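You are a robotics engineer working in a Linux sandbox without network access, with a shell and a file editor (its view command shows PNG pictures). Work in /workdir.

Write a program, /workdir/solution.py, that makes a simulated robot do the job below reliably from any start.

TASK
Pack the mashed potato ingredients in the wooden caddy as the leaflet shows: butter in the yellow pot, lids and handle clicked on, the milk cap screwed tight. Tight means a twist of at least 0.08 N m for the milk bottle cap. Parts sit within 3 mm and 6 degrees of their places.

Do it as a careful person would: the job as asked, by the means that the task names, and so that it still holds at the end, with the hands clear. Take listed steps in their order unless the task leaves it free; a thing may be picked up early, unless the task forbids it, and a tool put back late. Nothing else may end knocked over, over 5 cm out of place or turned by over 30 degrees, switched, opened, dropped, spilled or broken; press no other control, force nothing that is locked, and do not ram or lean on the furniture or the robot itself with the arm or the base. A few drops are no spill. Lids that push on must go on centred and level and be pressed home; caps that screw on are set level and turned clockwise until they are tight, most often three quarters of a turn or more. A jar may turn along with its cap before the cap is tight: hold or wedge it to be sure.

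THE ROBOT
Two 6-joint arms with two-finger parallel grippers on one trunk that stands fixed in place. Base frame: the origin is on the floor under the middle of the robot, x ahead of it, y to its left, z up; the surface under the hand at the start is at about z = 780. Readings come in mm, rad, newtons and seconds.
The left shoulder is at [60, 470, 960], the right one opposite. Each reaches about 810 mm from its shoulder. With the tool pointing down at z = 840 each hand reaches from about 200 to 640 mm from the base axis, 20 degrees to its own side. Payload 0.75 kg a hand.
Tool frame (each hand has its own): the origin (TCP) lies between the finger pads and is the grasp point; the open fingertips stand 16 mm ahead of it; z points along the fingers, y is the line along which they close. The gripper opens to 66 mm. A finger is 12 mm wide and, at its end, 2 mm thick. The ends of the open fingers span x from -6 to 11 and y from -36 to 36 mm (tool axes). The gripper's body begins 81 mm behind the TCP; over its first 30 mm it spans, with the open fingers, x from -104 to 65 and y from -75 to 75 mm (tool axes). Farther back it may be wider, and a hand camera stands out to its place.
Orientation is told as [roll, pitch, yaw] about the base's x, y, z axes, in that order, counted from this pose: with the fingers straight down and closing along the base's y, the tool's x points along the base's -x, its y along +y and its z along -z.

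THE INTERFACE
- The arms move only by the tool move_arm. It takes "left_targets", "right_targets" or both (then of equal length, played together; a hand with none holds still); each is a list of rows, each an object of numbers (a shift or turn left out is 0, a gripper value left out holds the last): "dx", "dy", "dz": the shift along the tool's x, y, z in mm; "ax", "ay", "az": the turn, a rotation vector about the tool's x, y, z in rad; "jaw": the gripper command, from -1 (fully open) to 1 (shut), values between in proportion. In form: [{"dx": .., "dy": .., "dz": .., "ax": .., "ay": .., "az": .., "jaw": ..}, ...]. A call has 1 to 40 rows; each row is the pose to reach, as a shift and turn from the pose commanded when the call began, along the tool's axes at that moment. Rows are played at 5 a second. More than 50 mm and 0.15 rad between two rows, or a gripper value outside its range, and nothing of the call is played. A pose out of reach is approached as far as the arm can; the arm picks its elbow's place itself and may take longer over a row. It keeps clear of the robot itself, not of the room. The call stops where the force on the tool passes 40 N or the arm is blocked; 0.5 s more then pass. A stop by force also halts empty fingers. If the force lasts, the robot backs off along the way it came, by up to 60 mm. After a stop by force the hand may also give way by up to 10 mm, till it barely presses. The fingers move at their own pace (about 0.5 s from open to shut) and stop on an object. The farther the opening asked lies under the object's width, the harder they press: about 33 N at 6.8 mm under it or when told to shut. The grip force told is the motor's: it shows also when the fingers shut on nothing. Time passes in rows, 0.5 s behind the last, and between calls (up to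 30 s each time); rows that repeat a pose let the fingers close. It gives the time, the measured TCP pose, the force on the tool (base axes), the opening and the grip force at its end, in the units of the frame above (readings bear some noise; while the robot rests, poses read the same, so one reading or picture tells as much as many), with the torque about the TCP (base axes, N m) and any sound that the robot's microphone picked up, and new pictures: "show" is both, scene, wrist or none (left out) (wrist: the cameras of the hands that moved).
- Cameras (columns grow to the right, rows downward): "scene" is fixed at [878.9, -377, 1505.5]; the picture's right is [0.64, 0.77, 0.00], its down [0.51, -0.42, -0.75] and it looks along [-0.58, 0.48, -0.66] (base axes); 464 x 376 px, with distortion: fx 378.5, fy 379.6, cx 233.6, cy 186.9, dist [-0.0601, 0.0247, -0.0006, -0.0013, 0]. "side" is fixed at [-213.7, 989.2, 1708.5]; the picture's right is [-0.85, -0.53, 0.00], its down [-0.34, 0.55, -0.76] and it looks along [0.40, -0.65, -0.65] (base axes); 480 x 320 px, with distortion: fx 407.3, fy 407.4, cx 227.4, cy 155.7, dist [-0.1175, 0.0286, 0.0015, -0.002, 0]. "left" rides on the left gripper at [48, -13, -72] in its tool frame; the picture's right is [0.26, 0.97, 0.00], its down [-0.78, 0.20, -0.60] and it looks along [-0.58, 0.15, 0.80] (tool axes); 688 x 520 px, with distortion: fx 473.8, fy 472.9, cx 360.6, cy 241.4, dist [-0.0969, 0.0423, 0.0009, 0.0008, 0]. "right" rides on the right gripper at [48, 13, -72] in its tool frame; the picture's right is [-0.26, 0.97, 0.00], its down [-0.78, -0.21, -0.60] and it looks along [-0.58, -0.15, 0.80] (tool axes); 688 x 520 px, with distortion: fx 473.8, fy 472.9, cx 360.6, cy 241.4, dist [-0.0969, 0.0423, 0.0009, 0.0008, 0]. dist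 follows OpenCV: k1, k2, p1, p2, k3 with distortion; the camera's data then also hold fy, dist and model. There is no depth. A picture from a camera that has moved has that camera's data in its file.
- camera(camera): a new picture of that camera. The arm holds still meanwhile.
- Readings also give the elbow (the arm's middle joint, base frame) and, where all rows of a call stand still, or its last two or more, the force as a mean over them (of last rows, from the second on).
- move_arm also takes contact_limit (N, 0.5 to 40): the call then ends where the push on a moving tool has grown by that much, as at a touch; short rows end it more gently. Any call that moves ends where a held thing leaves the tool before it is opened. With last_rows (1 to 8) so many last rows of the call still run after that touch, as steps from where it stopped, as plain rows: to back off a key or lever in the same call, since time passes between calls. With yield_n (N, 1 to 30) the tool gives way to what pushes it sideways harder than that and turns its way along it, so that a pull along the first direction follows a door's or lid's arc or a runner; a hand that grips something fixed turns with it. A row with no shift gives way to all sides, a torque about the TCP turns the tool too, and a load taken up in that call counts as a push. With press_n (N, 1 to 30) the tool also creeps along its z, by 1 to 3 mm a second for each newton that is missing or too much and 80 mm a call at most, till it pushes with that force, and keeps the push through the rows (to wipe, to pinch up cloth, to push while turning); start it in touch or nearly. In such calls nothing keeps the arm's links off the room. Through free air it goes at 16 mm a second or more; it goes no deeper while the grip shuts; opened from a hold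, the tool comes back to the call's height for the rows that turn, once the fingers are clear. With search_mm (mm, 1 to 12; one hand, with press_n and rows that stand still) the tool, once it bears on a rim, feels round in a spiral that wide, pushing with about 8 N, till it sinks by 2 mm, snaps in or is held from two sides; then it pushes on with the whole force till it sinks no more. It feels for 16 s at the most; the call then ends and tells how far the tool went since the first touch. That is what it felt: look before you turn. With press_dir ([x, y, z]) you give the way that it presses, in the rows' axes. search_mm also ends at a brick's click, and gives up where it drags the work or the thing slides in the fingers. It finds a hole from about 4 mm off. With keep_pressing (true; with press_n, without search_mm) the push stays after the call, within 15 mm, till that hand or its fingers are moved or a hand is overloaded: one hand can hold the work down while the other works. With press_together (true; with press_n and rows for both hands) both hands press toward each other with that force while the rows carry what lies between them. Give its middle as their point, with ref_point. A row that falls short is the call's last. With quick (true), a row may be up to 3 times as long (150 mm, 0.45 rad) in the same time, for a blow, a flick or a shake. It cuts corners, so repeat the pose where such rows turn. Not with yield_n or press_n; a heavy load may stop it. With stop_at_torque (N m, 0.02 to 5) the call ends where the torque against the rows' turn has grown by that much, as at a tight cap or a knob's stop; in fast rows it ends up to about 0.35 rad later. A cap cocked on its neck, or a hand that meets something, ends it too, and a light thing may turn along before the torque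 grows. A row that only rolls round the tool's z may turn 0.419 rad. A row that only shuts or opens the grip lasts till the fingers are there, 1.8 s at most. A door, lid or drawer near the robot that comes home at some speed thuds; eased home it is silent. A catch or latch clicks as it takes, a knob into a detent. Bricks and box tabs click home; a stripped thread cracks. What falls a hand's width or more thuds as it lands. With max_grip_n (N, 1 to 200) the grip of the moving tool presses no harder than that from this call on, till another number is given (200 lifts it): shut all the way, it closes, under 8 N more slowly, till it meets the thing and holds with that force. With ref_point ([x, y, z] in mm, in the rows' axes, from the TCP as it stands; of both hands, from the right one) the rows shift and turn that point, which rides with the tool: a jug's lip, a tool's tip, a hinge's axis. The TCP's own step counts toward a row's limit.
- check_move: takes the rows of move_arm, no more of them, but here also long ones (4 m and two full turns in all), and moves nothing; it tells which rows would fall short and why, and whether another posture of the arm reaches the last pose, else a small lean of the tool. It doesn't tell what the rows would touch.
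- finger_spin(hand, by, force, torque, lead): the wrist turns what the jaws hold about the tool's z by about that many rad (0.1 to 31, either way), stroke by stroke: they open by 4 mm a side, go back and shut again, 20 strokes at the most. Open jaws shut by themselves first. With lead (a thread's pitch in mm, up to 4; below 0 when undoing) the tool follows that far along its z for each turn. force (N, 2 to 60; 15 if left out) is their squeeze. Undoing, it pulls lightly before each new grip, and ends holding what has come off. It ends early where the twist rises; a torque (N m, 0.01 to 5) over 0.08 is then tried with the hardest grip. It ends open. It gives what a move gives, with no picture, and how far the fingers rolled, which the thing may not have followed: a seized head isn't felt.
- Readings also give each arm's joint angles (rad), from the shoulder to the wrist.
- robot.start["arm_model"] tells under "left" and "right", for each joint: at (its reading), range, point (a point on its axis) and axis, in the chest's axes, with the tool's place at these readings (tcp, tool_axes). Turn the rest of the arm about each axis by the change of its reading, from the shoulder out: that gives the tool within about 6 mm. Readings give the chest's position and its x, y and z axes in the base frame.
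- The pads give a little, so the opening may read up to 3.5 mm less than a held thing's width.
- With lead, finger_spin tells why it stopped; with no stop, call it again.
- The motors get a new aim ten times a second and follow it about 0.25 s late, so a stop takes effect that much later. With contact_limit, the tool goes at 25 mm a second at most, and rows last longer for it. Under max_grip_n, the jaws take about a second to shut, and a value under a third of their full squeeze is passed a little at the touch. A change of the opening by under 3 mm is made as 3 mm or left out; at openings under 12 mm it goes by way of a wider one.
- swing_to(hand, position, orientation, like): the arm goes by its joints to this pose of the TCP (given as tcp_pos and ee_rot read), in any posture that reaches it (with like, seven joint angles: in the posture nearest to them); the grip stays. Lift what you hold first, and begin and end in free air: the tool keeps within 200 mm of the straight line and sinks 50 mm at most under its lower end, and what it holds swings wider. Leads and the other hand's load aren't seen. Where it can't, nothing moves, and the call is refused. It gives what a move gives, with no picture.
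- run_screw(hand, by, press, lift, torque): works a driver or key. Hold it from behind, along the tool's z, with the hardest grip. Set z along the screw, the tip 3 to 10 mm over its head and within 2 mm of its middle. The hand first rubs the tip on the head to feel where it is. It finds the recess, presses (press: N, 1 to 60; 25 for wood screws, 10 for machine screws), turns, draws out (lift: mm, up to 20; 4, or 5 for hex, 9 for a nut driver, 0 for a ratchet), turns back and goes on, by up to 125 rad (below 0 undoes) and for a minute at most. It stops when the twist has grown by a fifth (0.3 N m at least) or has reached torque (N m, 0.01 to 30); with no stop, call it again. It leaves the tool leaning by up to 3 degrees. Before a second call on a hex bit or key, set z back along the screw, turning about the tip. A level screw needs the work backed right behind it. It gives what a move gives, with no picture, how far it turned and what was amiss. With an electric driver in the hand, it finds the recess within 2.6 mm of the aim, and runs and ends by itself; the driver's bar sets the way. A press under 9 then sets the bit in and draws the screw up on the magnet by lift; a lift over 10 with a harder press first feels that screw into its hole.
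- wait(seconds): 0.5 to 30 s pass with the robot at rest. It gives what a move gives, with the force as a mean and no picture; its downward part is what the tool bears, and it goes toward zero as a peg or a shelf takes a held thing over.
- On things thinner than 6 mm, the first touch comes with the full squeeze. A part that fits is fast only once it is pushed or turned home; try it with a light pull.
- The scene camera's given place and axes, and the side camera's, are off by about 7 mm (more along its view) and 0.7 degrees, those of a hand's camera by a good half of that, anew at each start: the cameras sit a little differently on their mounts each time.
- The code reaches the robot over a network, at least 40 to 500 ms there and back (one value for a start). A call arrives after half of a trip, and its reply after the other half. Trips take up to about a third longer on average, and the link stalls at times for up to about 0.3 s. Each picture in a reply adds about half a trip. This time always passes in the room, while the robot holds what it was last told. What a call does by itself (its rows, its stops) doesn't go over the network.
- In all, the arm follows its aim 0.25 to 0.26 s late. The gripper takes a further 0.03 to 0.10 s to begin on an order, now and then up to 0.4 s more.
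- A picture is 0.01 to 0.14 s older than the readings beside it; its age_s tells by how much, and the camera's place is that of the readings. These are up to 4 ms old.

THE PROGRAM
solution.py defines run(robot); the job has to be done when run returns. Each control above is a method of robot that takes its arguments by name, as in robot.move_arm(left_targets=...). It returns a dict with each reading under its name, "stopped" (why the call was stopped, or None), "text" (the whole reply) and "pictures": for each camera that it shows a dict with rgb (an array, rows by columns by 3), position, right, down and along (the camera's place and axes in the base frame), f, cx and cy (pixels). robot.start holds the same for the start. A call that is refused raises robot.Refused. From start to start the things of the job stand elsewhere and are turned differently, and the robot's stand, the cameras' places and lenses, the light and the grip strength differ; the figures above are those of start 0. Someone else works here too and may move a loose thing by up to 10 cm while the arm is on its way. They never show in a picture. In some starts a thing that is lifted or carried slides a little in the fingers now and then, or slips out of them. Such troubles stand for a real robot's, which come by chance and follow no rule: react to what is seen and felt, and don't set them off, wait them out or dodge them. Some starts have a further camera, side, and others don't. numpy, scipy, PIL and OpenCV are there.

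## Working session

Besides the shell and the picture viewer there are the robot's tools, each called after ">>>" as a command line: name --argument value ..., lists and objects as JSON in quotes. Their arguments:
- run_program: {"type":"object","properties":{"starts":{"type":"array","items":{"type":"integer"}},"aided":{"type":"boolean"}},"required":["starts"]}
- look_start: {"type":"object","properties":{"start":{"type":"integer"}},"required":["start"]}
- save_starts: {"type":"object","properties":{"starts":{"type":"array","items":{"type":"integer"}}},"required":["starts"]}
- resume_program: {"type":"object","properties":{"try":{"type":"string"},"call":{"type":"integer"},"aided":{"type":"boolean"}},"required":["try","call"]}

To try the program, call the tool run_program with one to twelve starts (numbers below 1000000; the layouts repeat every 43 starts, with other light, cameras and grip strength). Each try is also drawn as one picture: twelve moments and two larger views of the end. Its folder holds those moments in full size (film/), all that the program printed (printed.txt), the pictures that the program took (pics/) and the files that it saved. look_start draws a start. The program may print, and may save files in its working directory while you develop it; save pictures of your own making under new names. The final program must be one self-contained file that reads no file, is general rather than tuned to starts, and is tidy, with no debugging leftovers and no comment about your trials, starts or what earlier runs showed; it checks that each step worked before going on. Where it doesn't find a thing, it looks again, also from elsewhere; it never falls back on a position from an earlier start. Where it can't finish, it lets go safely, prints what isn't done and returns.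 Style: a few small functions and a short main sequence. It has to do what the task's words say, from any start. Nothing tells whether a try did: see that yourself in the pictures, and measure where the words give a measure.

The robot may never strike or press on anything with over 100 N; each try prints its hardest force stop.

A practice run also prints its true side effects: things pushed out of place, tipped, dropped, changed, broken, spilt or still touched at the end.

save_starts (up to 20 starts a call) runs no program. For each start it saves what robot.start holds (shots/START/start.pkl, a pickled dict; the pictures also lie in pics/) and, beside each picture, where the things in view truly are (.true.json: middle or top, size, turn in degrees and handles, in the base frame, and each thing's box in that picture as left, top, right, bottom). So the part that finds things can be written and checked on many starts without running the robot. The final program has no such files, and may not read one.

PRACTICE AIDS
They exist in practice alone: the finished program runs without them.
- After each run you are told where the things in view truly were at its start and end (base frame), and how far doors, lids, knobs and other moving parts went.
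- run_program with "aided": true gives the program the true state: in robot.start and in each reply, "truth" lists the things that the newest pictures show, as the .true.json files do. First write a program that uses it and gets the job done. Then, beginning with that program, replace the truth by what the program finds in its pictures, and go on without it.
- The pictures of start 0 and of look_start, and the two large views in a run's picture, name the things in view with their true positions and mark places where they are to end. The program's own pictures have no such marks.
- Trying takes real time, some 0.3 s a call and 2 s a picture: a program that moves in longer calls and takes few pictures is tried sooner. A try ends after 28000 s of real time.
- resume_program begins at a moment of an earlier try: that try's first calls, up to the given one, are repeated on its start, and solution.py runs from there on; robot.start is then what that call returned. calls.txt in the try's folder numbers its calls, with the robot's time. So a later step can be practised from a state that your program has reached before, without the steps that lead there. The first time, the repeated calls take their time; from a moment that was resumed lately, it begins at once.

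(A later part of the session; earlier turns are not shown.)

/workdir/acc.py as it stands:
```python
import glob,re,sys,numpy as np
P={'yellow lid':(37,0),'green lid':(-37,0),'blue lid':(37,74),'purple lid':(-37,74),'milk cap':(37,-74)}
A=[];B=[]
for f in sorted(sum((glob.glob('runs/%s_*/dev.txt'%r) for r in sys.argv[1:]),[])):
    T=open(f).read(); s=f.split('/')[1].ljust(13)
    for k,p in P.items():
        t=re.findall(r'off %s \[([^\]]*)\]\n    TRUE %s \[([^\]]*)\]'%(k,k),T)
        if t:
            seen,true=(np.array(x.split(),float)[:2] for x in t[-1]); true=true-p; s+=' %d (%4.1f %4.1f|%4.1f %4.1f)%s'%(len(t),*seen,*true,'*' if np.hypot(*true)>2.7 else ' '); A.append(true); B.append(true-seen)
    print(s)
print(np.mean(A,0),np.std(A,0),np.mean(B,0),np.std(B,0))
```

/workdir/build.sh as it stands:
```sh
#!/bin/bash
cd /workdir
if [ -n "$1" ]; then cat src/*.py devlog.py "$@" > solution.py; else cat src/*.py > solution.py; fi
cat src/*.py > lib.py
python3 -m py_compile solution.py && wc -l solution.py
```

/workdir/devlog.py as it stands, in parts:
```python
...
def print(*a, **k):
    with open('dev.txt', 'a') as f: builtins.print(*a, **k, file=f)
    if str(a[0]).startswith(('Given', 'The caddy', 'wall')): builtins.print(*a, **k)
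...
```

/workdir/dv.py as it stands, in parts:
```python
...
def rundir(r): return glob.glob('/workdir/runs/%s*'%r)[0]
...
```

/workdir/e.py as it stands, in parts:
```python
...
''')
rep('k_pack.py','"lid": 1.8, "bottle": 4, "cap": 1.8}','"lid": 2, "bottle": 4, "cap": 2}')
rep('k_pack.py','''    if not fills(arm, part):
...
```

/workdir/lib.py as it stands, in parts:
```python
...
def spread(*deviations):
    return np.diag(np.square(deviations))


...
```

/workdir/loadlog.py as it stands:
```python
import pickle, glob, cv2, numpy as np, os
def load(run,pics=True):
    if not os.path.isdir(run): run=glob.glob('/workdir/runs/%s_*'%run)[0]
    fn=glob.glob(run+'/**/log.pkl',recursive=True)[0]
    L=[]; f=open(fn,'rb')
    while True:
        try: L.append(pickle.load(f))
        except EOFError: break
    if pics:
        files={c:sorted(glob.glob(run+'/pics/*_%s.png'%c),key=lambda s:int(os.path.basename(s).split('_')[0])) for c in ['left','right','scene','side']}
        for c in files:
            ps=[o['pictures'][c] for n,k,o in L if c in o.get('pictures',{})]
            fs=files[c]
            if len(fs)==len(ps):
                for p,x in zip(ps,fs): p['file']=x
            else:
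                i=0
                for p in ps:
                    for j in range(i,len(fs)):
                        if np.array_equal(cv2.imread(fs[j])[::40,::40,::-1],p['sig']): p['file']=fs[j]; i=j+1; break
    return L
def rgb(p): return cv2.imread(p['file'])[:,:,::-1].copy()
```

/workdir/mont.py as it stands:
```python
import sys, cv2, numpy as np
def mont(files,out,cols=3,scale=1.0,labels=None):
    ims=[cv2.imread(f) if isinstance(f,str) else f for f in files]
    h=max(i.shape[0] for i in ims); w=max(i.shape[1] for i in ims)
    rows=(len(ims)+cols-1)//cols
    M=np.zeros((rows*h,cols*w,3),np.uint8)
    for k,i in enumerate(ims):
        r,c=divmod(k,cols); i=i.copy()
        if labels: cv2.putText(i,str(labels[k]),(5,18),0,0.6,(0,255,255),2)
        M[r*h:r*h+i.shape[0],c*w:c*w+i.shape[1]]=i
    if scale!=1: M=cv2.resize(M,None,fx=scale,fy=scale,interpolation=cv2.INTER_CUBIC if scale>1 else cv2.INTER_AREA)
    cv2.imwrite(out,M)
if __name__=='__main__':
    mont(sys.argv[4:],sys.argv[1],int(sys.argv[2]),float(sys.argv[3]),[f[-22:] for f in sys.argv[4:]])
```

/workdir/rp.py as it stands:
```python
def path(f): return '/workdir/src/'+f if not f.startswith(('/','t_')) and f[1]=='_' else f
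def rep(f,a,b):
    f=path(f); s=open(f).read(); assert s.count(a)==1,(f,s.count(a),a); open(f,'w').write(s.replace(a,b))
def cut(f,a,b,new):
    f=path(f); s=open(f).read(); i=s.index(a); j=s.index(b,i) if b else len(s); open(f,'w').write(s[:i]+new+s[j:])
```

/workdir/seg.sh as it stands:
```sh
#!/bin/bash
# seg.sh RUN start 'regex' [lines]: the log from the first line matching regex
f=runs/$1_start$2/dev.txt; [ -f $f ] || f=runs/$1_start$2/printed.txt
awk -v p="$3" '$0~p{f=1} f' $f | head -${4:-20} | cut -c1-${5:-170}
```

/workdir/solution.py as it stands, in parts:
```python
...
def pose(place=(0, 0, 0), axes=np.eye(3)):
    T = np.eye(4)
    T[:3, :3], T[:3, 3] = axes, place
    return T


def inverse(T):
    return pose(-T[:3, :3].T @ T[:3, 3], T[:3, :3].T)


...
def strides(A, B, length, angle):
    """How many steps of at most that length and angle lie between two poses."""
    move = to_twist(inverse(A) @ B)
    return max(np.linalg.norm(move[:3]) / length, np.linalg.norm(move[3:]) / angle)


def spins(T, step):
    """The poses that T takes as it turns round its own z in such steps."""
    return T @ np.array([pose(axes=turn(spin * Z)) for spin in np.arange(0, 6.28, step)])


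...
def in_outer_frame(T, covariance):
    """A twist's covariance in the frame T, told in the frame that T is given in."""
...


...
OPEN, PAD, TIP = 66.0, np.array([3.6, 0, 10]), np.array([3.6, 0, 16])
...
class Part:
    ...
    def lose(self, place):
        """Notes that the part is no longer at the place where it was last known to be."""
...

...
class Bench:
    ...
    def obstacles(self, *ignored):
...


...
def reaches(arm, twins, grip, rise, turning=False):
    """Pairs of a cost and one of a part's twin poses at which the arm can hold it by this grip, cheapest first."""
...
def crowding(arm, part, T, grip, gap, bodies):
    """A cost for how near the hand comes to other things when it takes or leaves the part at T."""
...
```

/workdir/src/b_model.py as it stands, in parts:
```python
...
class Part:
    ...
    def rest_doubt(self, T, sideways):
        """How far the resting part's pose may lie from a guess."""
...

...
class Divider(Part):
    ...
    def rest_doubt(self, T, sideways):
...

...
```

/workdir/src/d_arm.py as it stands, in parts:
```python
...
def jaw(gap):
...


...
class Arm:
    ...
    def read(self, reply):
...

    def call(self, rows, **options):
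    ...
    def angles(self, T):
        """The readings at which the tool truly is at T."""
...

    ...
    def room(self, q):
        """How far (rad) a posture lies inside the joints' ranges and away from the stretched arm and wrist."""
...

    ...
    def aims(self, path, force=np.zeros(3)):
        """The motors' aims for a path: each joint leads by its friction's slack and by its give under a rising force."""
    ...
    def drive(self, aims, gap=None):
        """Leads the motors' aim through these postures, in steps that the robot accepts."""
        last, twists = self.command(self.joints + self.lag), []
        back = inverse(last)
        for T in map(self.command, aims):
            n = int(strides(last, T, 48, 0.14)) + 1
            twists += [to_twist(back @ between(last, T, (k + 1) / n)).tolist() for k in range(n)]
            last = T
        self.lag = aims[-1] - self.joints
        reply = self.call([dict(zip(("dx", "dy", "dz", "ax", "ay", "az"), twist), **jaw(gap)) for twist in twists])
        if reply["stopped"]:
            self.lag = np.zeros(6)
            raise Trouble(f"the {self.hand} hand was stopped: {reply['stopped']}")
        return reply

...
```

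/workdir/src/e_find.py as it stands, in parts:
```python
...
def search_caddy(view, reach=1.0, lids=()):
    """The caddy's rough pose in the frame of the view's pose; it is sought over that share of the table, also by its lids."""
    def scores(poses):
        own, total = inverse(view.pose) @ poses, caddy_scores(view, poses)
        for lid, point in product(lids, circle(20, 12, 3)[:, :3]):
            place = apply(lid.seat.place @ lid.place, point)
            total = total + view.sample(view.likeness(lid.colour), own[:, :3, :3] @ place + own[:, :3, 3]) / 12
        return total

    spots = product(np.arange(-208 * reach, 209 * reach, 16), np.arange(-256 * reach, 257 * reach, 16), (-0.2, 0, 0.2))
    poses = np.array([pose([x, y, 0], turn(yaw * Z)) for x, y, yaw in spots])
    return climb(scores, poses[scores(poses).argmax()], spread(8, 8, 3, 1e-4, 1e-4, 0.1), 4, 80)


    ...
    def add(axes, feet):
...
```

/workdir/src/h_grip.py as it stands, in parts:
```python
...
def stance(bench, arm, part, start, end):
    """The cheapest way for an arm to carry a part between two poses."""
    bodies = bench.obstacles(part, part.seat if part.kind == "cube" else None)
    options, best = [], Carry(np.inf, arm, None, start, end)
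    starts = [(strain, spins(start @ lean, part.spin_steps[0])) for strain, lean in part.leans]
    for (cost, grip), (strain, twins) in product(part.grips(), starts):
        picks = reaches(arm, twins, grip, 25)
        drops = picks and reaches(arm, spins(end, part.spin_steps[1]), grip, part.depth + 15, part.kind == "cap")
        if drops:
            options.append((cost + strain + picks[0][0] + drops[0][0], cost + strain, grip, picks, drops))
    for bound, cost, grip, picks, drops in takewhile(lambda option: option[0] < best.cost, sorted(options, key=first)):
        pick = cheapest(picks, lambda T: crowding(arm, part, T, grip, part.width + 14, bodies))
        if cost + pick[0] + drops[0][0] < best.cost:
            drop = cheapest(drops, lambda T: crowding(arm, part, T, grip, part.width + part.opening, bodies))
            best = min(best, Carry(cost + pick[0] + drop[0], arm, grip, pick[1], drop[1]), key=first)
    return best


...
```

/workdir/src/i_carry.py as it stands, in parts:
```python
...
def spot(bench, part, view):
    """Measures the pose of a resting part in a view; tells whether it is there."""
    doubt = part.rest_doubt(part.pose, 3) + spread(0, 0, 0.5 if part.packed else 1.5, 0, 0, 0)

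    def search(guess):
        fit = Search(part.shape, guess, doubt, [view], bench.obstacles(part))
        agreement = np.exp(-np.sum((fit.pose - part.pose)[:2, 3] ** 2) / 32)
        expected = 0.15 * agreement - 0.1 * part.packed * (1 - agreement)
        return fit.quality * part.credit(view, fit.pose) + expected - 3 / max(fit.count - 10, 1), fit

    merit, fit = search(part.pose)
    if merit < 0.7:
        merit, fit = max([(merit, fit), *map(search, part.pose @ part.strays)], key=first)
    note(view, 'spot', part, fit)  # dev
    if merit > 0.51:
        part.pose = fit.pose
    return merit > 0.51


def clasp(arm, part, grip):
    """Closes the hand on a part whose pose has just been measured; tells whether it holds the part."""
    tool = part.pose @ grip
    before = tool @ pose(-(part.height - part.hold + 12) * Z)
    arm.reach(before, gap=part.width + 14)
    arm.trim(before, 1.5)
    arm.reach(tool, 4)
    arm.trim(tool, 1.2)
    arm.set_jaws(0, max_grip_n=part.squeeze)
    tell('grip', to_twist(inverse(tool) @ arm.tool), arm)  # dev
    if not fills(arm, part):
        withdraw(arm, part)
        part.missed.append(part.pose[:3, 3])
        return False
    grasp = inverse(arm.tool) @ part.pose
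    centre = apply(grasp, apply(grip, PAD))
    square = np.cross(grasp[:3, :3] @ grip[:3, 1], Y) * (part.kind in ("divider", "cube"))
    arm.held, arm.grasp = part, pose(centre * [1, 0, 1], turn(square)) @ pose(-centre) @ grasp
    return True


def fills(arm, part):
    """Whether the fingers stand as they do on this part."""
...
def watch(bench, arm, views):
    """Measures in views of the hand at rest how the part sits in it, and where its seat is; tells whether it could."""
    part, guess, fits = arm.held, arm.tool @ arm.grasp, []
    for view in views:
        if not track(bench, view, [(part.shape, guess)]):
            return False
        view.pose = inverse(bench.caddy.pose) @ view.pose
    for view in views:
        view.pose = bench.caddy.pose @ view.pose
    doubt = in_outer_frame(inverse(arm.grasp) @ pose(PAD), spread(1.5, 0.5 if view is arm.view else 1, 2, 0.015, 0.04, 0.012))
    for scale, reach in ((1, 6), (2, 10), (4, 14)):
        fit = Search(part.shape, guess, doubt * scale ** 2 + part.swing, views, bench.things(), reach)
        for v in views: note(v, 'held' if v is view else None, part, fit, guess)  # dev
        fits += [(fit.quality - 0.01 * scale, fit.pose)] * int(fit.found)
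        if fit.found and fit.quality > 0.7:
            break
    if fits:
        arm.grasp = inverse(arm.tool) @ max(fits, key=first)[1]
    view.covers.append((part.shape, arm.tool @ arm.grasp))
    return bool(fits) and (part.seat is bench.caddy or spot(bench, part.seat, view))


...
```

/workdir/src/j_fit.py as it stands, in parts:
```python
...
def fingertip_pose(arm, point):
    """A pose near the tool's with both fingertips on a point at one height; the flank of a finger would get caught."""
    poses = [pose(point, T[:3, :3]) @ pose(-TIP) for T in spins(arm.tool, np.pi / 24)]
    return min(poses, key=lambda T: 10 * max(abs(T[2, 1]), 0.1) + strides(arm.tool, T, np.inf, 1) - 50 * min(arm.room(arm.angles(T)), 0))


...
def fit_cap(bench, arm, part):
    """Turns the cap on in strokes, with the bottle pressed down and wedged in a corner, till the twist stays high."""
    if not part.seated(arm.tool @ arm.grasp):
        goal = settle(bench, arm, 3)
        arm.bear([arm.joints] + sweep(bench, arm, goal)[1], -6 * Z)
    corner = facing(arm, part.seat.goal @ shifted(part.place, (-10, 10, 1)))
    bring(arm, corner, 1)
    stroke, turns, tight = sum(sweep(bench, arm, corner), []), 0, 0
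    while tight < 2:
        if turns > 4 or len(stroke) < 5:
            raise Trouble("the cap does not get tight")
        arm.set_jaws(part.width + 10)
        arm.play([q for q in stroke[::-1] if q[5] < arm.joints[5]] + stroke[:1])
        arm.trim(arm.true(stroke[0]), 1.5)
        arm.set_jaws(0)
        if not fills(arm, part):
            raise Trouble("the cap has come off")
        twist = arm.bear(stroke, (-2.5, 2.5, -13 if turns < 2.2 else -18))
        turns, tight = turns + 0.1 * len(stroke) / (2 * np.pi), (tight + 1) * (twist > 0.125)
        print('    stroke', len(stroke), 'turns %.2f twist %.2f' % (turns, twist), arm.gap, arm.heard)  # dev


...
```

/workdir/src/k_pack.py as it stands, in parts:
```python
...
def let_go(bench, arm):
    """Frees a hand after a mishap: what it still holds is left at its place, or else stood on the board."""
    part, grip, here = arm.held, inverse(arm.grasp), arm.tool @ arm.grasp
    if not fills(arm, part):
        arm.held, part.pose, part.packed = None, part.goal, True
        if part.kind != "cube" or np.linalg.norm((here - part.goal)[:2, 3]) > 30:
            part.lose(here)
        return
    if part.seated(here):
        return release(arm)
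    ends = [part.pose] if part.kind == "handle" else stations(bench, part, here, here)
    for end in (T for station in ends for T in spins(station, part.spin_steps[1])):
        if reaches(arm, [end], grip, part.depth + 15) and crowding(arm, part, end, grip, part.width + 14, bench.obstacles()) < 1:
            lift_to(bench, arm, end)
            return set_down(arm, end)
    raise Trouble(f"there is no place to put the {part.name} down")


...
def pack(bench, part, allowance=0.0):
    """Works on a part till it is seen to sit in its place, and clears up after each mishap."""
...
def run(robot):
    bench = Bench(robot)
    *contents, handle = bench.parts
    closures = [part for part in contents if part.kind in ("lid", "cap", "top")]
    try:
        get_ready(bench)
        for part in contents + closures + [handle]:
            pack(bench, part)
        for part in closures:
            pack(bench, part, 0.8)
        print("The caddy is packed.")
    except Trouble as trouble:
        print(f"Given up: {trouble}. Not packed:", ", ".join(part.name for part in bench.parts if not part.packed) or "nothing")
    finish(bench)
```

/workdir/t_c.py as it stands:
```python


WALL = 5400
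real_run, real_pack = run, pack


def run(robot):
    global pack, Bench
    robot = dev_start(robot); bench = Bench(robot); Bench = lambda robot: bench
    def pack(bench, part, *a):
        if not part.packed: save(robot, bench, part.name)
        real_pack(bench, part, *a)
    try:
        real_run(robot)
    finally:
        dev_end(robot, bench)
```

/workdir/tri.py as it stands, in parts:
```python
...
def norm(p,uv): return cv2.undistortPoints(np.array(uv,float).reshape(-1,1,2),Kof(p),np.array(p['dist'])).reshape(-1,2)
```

```bash
cd /workdir && python3 - <<'EOF'
from rp import *
rep('i_carry.py','''    doubt = part.rest_doubt(part.pose, 3) + spread(0, 0, 0.5 if part.packed else 1.5, 0, 0, 0)
''','''    doubt = part.rest_doubt(part.pose, 3)
    doubt[2, 2] = 0.1 if part.packed else doubt[2, 2] + 2.25
''')
rep('k_pack.py','pack(bench, part, 0.8)','pack(bench, part, 0.5)')
EOF
python3 - <<'EOF'
from st import *
for r in rows:
    L=r['lines']
    for i,l in enumerate(L):
        if l.startswith('Trying') and not ('not to be seen' in l and i>8): print(r['run'],r['part'],r['direct'],'|',L[i-1][:40],'|',l[14:120])
EOF
grep -l "left the tool" runs/0[34]*/printed.txt runs/0[34]*/dev.txt
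```

```text
041_start21 yellow lid True | spot yellow pot q0.86 n72 [-0.1 0.3 -0.3 | the left hand was stopped: stopped in row 8 (left hand): the held thing left the tool; the commanded pose 
041_start27 yellow pot True | spot yellow pot q0.04 n188 [1.7 -1.9 0.3 | the yellow pot is not where it was, or out of reach
041_start46 purple pot True | spot purple pot q0.08 n158 [-4.2 -1.2 -0 | the purple pot is not where it was, or out of reach
041_start46 butter True | yellow lid left True cost inf False t107 | the yellow lid is not where it was, or out of reach
041_start52 long divider True | grip [-0.4 -0.1 -0.0 0.0 -0.2 0.1] F [1. | the fingers missed the long divider
041_start52 long divider True | grip [0.9 -0.5 -0.3 0.0 -0.0 -0.1] F [-0 | the fingers missed the long divider
041_start52 long divider True | grip [0.4 0.7 -0.0 -0.1 0.0 0.0] F [-0.3 | the fingers missed the long divider
041_start52 long divider True | grip [-0.4 0.2 -1.2 -0.1 0.0 0.2] F [0.7 | the fingers missed the long divider
041_start52 long divider True | grip [0.7 1.0 0.5 -0.0 0.3 0.2] F [0.5 0 | the fingers missed the long divider
041_start52 long divider True | grip [0.4 1.2 -0.1 -0.2 -0.1 -0.0] F [-0 | the fingers missed the long divider
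041_start52 long divider True | grip [-0.7 -0.3 -1.2 0.2 -0.1 0.1] F [-1 | the fingers missed the long divider
041_start52 long divider True | grip [-0.6 -1.1 0.7 0.1 -0.0 0.0] F [-1. | the fingers missed the long divider
041_start52 long divider True | grip [-1.0 0.3 -0.2 -0.1 -0.3 -0.2] F [0 | the fingers missed the long divider
041_start52 long divider True | grip [-1.1 0.2 -0.9 0.0 -0.2 0.2] F [0.8 | the fingers missed the long divider
041_start52 long divider True | grip [-0.6 -0.2 0.1 0.0 -0.1 0.4] F [0.1 | the fingers missed the long divider
041_start56 yellow pot True | spot yellow pot q0.32 n155 [7.0 -1.7 0.5 | the yellow pot is not where it was, or out of reach
042_start10 salt True | spot salt q0.43 n104 [0.6 -0.8 0.0 -0.1  | the salt is not where it was, or out of reach
042_start10 salt True | spot salt q0.43 n105 [0.6 0.0 -0.1 -0.0  | the salt is not where it was, or out of reach
042_start10 salt True | spot salt q0.44 n105 [0.4 -0.3 0.2 -0.2  | the salt is not where it was, or out of reach
042_start10 salt True | seek salt 0.36 [189.3 -111.2 2.4 95.7] | the salt is not to be seen
042_start11 butter True | spot butter q0.22 n37 [-0.5 -0.1 -0.0 -0 | the butter is not seen in its place
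042_start12 yellow pot True | spot yellow pot q0.08 n184 [0.5 6.3 0.5  | the yellow pot is not where it was, or out of reach
042_start17 handle True | track caddy q0.36 n297 [20.2 62.1 0.7 0. | the yellow lid is not seen in its place
042_start19 butter True | spot butter q0.64 n29 [4.7 15.7 -0.2 -0. | the butter is not where it was, or out of reach
042_start19 butter True | grip [-1.9 0.3 -3.9 -0.5 -0.2 0.2] F [-1 | the fingers missed the butter
042_start19 butter True | grip [-2.0 0.5 -1.4 -0.1 -0.0 -0.6] F [- | the fingers missed the butter
042_start19 butter True | TRUE butter [29.7 4.9 22.0 47.0] tilt 0 | the butter is not where it was, or out of reach
042_start19 butter True | grip [-2.2 8.8 -17.9 -1.9 -1.2 -0.2] F [ | the fingers missed the butter
042_start19 butter True | grip [-9.2 8.1 0.4 -0.8 -0.4 -1.0] F [-1 | the fingers missed the butter
042_start19 butter True | TRUE butter [50.0 11.1 22.0 47.0] tilt 0 | the butter is not where it was, or out of reach
042_start19 butter True | TRUE butter [50.0 11.1 22.0 47.0] tilt 0 | the butter is not where it was, or out of reach
042_start19 butter True | TRUE butter [50.0 11.1 22.0 47.0] tilt 0 | the butter is not where it was, or out of reach
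042_start19 butter True | TRUE butter [50.0 11.1 22.0 47.0] tilt 0 | the butter is not where it was, or out of reach
042_start2 green pot True | spot green pot q0.09 n182 [3.4 -1.6 1.5  | the green pot is not where it was, or out of reach
042_start5 blue pot True | grip [-2.3 0.7 0.1 0.1 -0.2 0.0] F [0.9  | the left hand was stopped: stopped in row 8 (left hand): the held thing left the tool; the commanded pose 
042_start5 blue pot True | spot blue pot q0.18 n169 [-1.5 2.8 -0.7  | the blue pot is not where it was, or out of reach
043_start10 blue pot True | spot blue pot q0.12 n174 [3.4 2.7 -0.5 - | the blue pot is not where it was, or out of reach
043_start19 blue pot True | spot blue pot q0.24 n151 [-5.9 -15.6 0.0 | the blue pot is not where it was, or out of reach
043_start23 yellow lid True | spot yellow lid q0.08 n60 [-0.2 2.5 -0.3 | the yellow lid is not where it was, or out of reach
043_start24 salt True | grip [-0.6 0.0 0.4 -0.1 0.0 0.1] F [2.2  | the right hand was stopped: stopped in row 6 (right hand): the held thing left the tool; the commanded pos
043_start28 purple pot True | spot purple pot q0.15 n185 [8.3 -18.8 0. | the purple pot is not where it was, or out of reach
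043_start29 purple lid True | press 26 | the purple lid does not snap home
043_start29 purple lid True | grip [-1.1 -1.2 -8.6 0.7 -0.5 0.0] F [-1 | the left hand was stopped: stopped in row 3 (left hand): the held thing left the tool; the commanded pose 
043_start68 purple pot True | spot purple pot q0.07 n179 [-3.5 -0.3 0. | the purple pot is not where it was, or out of reach
runs/036_start14/printed.txt
runs/036_start6/printed.txt
runs/037_start0/printed.txt
runs/041_start21/dev.txt
runs/042_start5/dev.txt
runs/043_start24/dev.txt
runs/043_start29/dev.txt
```

```bash
cd /workdir && python3 - <<'EOF'
from dv import *
for r in ['041_start21','042_start5','043_start24']:
    L=loadlog.load(rundir(r),False)
    for k,(n,kw,o) in enumerate(L):
        if 'left the tool' in (o.get('stopped') or ''):
            h='right' if 'right_targets' in kw else 'left'
            for j in range(k-2,k+1):
                p=L[j][2]; print(r,j,len(L[j][1][h+'_targets']),p[h+'_tcp_pos'],p[h+'_finger_gap'],p.get('heard'),p['time'])
EOF
grep -h -B4 -A2 "left the tool" runs/036_start14/printed.txt runs/036_start6/printed.txt runs/037_start0/printed.txt | cut -c1-150 | head -50; ./seg.sh 043 24 '^salt right' 14;  ./seg.sh 042 5 '^blue pot' 16
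```

```text
041_start21 333 11 [281.4, 81.4, 892.9] 54.7 None 960.7
041_start21 334 1 [281.4, 81.5, 893.1] 54.7 None 961.5
041_start21 335 11 [354.0, 102.8, 895.4] 0.0 None 963.8
042_start5 245 9 [355.3, 157.7, 847.4] 65.8 None 824.8
042_start5 246 3 [356.8, 157.4, 847.7] 47.9 None 827.2
042_start5 247 9 [356.7, 157.1, 868.1] 32.8 None 829.8
043_start24 559 3 [469.1, -371.5, 839.5] 26.5 None 1563.6
043_start24 560 8 [468.0, -372.1, 857.5] 26.5 None 1566.0
043_start24 561 27 [468.7, -371.7, 943.5] 0.0 None 1567.9
Trying again: the right hand was stopped: stopped in row 6 (right hand): the force on the tool passed its limit at 43 N (the readings are from after t
handle right True cost 0.18 tilt 0 t1549 call 557
    spot handle q0.50 n124 [1.1 -1.2 1.8 -0.0 0.1 -0.7]
    grip [-1.4 -0.8 -1.1 0.2 -0.1 0.2] F [-0.5 1.0 0.1] gap 18.6 stops so far: 1, the hardest at 43 N
Trying again: the right hand was stopped: stopped in row 5 (right hand): the held thing left the tool; the commanded pose is now the measured one
Trying again: the handle is lost
Trying again: the handle is lost
--
    held handle q0.36 n270 [-0.7 -5.1 -0.2 -1.5 0.4 -0.4]
    track caddy q0.59 n464 [-0.1 0.3 -0.0 -0.0 -0.1 -0.1]
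   ends [-32.5  23.3  75.2] [ 12.1 -43.5  80.5]
Trying again: the right hand was stopped: stopped in row 4 (right hand): the arm was blocked (hand on the other arm); the commanded pose is now the me
Trying again: the right hand was stopped: stopped in row 11 (right hand): the held thing left the tool; the commanded pose is now the measured one
Trying again: the handle is lost
Trying again: the handle is lost
--
    TRUE green pot [-37.0 -0.7 6.0 62.0] tilt 0
blue pot left True cost 0.02 tilt 5 t838 call 321
    spot blue pot q0.85 n182 [0.4 0.3 0.4 -0.1 0.0 0.0]
    grip [0.6 0.2 -0.2 -0.2 0.3 -0.1] F [1.0 0.3 -0.7] gap 44.5 
Trying again: the left hand was stopped: stopped in row 8 (left hand): the held thing left the tool; the commanded pose is now the measured one
    seek blue pot 0.56 [-61.6 203.5 -0.5 0.7]
blue pot left True cost 0.02 tilt 5 t872 call 339
salt right True cost 0.03 tilt 0 t1541 call 550
    spot salt q0.79 n101 [5.3 -0.7 0.2 0.1 -0.0 0.0]
    grip [-0.6 0.0 0.4 -0.1 0.0 0.1] F [2.2 1.3 -0.7] gap 26.5 
Trying again: the right hand was stopped: stopped in row 6 (right hand): the held thing left the tool; the commanded pose is now the measured one
    track caddy q0.74 n666 [1.1 1.8 -2.3 -0.2 -0.2 -0.1]
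    seek salt 0.73 [2.6 -337.4 15.7 89.7]
salt right True cost 1.64 tilt 50 t1590 call 571
    spot salt q0.89 n88 [-2.8 0.9 -0.1 0.3 0.1 0.2]
    grip [5.5 0.3 -2.2 0.3 -0.5 -0.4] F [-3.8 -1.6 6.1] gap 26.9 
    track caddy q0.56 n245 [1.0 4.3 3.6 0.0 -0.4 -0.2]
    held salt q0.57 n69 [0.1 -1.8 -2.5 -1.7 0.2 -0.0]
    held salt q0.77 n74 [2.9 -0.6 -2.4 -1.8 -0.2 -0.6]
    at 46 [0.4 0.7 45.7 -0.1 -0.0 0.0] F [1.2 0.4 -0.9] gap 26.5 
    at 17 [-0.3 -0.8 17.2 0.0 -0.2 -0.0] F [-0.5 -0.3 -1.7] gap 26.5 
blue pot left True cost 0.07 tilt 10 t810 call 239
    spot blue pot q0.86 n186 [0.5 -0.8 -0.8 -0.0 0.0 0.0]
    grip [-2.3 0.7 0.1 0.1 -0.2 0.0] F [0.9 -1.6 0.0] gap 47.9 
Trying again: the left hand was stopped: stopped in row 8 (left hand): the held thing left the tool; the commanded pose is now the measured one
    track caddy q0.77 n748 [-0.2 -0.1 -0.2 -0.0 0.2 -0.1]
    seek blue pot 0.60 [-62.2 204.5 -0.3 0.3]
blue pot left True cost 0.07 tilt 10 t853 call 257
    spot blue pot q0.18 n169 [-1.5 2.8 -0.7 0.1 -0.0 0.0]
Trying again: the blue pot is not where it was, or out of reach
    track caddy q0.76 n753 [-0.0 0.6 -0.3 0.1 0.0 0.0]
    seek blue pot 0.63 [-43.5 253.9 -0.4 0.3]
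blue pot left True cost 0.06 tilt 10 t888 call 270
    spot blue pot q0.88 n185 [0.4 -0.6 0.1 0.0 -0.1 0.0]
    grip [-1.0 0.8 -0.4 -0.2 -0.2 0.2] F [0.0 -0.9 0.2] gap 47.5 
    track caddy q0.82 n140 [-0.1 -0.4 0.6 -0.1 -0.2 -0.0]
    held blue pot q0.71 n161 [1.1 -0.7 -1.0 -0.1 -0.1 -0.0]
```

```bash
cd /workdir && for f in runs/04[1-3]_*/dev.txt; do echo -n "$(echo $f | cut -d/ -f2 | cut -c1-13) "; grep stroke $f | awk '{printf "%s ", $6} END {print "| " $2, $4}'; done
```

```text
041_start1 0.11 0.08 0.06 0.18 0.15 | 26 2.07
041_start15 0.07 0.02 0.04 0.09 0.12 0.19 0.13 | 26 2.90
041_start21 0.01 0.03 0.02 0.18 0.19 | 23 1.83
041_start22 0.06 0.08 0.06 0.02 0.04 0.02 0.11 0.15 0.13 | 13 1.86
041_start27 0.11 0.06 0.14 0.10 0.15 0.03 0.11 0.20 0.26 | 13 1.86
041_start4 0.04 0.06 0.05 0.16 0.23 | 26 2.07
041_start46 0.00 0.01 0.01 0.02 0.04 0.07 0.20 0.14 | 14 1.78
041_start52 |  
041_start56 -0.03 0.03 0.00 0.10 0.22 0.17 | 21 2.01
042_start10 0.05 0.05 0.03 0.18 0.15 | 26 2.07
042_start11 |  
042_start12 -0.02 -0.02 0.04 0.22 0.17 | 26 2.07
042_start17 -0.02 0.03 -0.00 0.02 0.11 0.05 0.16 0.20 | 13 1.66
042_start19 |  
042_start2 0.01 0.05 0.06 0.01 0.07 0.02 0.13 0.14 | 13 1.66
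042_start5 0.03 0.03 0.04 0.15 0.09 0.16 0.19 | 26 2.90
042_start7 0.01 -0.06 -0.06 -0.08 -0.07 0.08 0.12 -0.02 0.07 0.08 0.24 0.15 | 15 2.86
042_start8 0.11 0.04 0.09 0.14 0.08 0.09 0.14 0.21 | 13 1.66
042_start95 0.14 0.06 0.10 0.12 0.10 0.08 0.17 0.24 | 13 1.66
043_start10 -0.00 0.04 0.01 0.18 0.12 0.21 0.26 | 26 2.90
043_start11 0.03 0.03 -0.01 0.13 0.23 | 26 2.07
043_start17 0.06 0.06 0.01 0.06 0.16 0.10 0.23 0.13 | 14 1.78
043_start19 0.04 0.08 0.01 0.17 0.23 | 26 2.07
043_start23 0.06 0.04 0.10 0.05 0.02 0.05 0.15 0.17 | 13 1.66
043_start24 -0.00 -0.00 0.02 0.18 0.13 | 26 2.07
043_start26 -0.04 0.06 0.08 0.05 0.11 0.06 0.13 0.17 | 13 1.66
043_start28 0.02 0.01 0.04 0.17 0.10 0.11 0.15 0.17 | 26 3.31
043_start29 |  
043_start68 0.04 0.04 0.10 0.12 0.02 0.01 0.23 0.31 | 13 1.66
```

```bash
cd /workdir && awk 'length>124 && !/# dev/ {print FILENAME": "FNR": "length}' src/*.py; python3 -m pyflakes --version; python3 -m flake8 --version; python3 -m pylint --version
```

```text
src/e_find.py: 64: 126
src/i_carry.py: 114: 126
src/j_fit.py: 97: 137
src/k_pack.py: 86: 129
src/k_pack.py: 154: 128
python3.13: No module named pyflakes
python3.13: No module named flake8
python3.13: No module named pylint
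```

```bash
cd /workdir && sed -n 64p src/e_find.py && python3 - <<'EOF'
from rp import *
rep('j_fit.py','''    while tight < 2:
        if turns > 4 or len(stroke) < 5:''','''    while tight < 3 or turns < 1.8:
        if turns > 4.5 or len(stroke) < 5:''')
rep('j_fit.py','(tight + 1) * (twist > 0.125)','tight + (twist > 0.125)')
rep('j_fit.py','till the twist stays high."""','till the twist is high thrice."""')
rep('j_fit.py','''    poses = [pose(point, T[:3, :3]) @ pose(-TIP) for T in spins(arm.tool, np.pi / 24)]
    return min(poses, key=lambda T: 10 * max(abs(T[2, 1]), 0.1) + strides(arm.tool, T, np.inf, 1) - 50 * min(arm.room(arm.angles(T)), 0))
''','''    def cost(T):
        return 10 * max(abs(T[2, 1]), 0.1) + strides(arm.tool, T, np.inf, 1) - 50 * min(arm.room(arm.angles(T)), 0)

    return min((pose(point, T[:3, :3]) @ pose(-TIP) for T in spins(arm.tool, np.pi / 24)), key=cost)
''')
rep('d_arm.py','''        self.lag = aims[-1] - self.joints
        reply = self.call([dict(zip(("dx", "dy", "dz", "ax", "ay", "az"), twist), **jaw(gap)) for twist in twists])
''','''        reply = self.call([dict(zip(("dx", "dy", "dz", "ax", "ay", "az"), twist), **jaw(gap)) for twist in twists])
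        self.lag = aims[-1] - self.joints
''')
rep('e_find.py','''"""The caddy's rough pose in the frame of the view's pose; it is sought over that share of the table, also by its lids."""''','''"""The caddy's rough pose in the frame of the view's pose, sought over that share of the table, also by its lids."""''')
rep('i_carry.py','''    doubt = in_outer_frame(inverse(arm.grasp) @ pose(PAD), spread(1.5, 0.5 if view is arm.view else 1, 2, 0.015, 0.04, 0.012))
''','''    slip = spread(1.5, 0.5 if view is arm.view else 1, 2, 0.015, 0.04, 0.012)
    doubt = in_outer_frame(inverse(arm.grasp) @ pose(PAD), slip)
''')
rep('k_pack.py','''    for end in (T for station in ends for T in spins(station, part.spin_steps[1])):
        if reaches(arm, [end], grip, part.depth + 15) and crowding(arm, part, end, grip, part.width + 14, bench.obstacles()) < 1:
''','''    bodies = bench.obstacles()
    for end in (T for station in ends for T in spins(station, part.spin_steps[1])):
        if reaches(arm, [end], grip, part.depth + 15) and crowding(arm, part, end, grip, part.width + 14, bodies) < 1:
''')
rep('k_pack.py','''        print(f"Given up: {trouble}. Not packed:", ", ".join(part.name for part in bench.parts if not part.packed) or "nothing")
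''','''        print(f"Given up: {trouble}. Still to pack: {[part.name for part in bench.parts if not part.packed]}")
''')
rep('k_pack.py','''    if not fills(arm, part):
        arm.held, part.pose, part.packed = None, part.goal, True
        if part.kind != "cube" or np.linalg.norm((here - part.goal)[:2, 3]) > 30:
            part.lose(here)
        return
''','''    if not fills(arm, part):
        arm.held = None
        if part.kind == "cube" and np.linalg.norm((here - part.goal)[:2, 3]) < 30:
            part.pose, part.packed = part.goal, True
        elif isinstance(part, Round):
            part.lose(here)
        return
''')
EOF
cat > final.sh <<'EOF'
#!/bin/bash
# builds the final solution.py (no dev lines) and lists names that are used only once
cd /workdir
cat src/*.py | grep -v '# dev$' > ${1:-solution.py}
python3 - ${1:-solution.py} <<'PY'
import ast,sys,re,collections,builtins
src=open(sys.argv[1]).read(); t=ast.parse(src)
load=collections.Counter(); store=set()
for n in ast.walk(t):
    if isinstance(n,ast.Name): (load.update([n.id]) if isinstance(n.ctx,ast.Load) else store.add(n.id))
    elif isinstance(n,ast.Attribute): (load.update([n.attr]) if isinstance(n.ctx,ast.Load) else store.add(n.attr))
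    elif isinstance(n,(ast.FunctionDef,ast.ClassDef)): store.add(n.name)
    elif isinstance(n,ast.alias): store.add(n.asname or n.name)
    elif isinstance(n,ast.arg): store.add(n.arg)
    elif isinstance(n,ast.ExceptHandler) and n.name: store.add(n.name)
print('unused',sorted(s for s in store if not load[s] and not s.startswith('_')))
print('undefined',sorted({n.id for n in ast.walk(t) if isinstance(n,ast.Name)}-store-set(dir(builtins))))
L=src.split('\n'); print(len(L),'lines, longest',max(map(len,L)))
F=sorted(((n.end_lineno-n.lineno+1,n.name) for n in ast.walk(t) if isinstance(n,ast.FunctionDef)),reverse=True); print(len(F),F[:5])
PY
EOF
chmod +x final.sh; ./final.sh /tmp/f.py; ./build.sh t_c.py; grep -n "dev" /tmp/f.py
```

```text
    """The caddy's rough pose in the frame of the view's pose; it is sought over that share of the table, also by its lids."""
unused ['bound', 'run']
undefined []
1907 lines, longest 124
204 [(28, 'route'), (25, 'rests'), (21, 'slot_in'), (20, 'watch'), (19, 'push_home')]
2081 solution.py
84:def spread(*deviations):
85:    return np.diag(np.square(deviations))
```

```bash
cd /workdir && sed -i 's/WALL = 5400/WALL = 7500/' t_c.py && python3 - <<'EOF'
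from rp import *
rep('h_grip.py','for bound, cost, grip, picks, drops in takewhile','for _, cost, grip, picks, drops in takewhile')
EOF
./build.sh t_c.py
free -g | head -2
```

```text
2081 solution.py
               total        used        free      shared  buff/cache   available
Mem:               3           0           3           0           0           3
```

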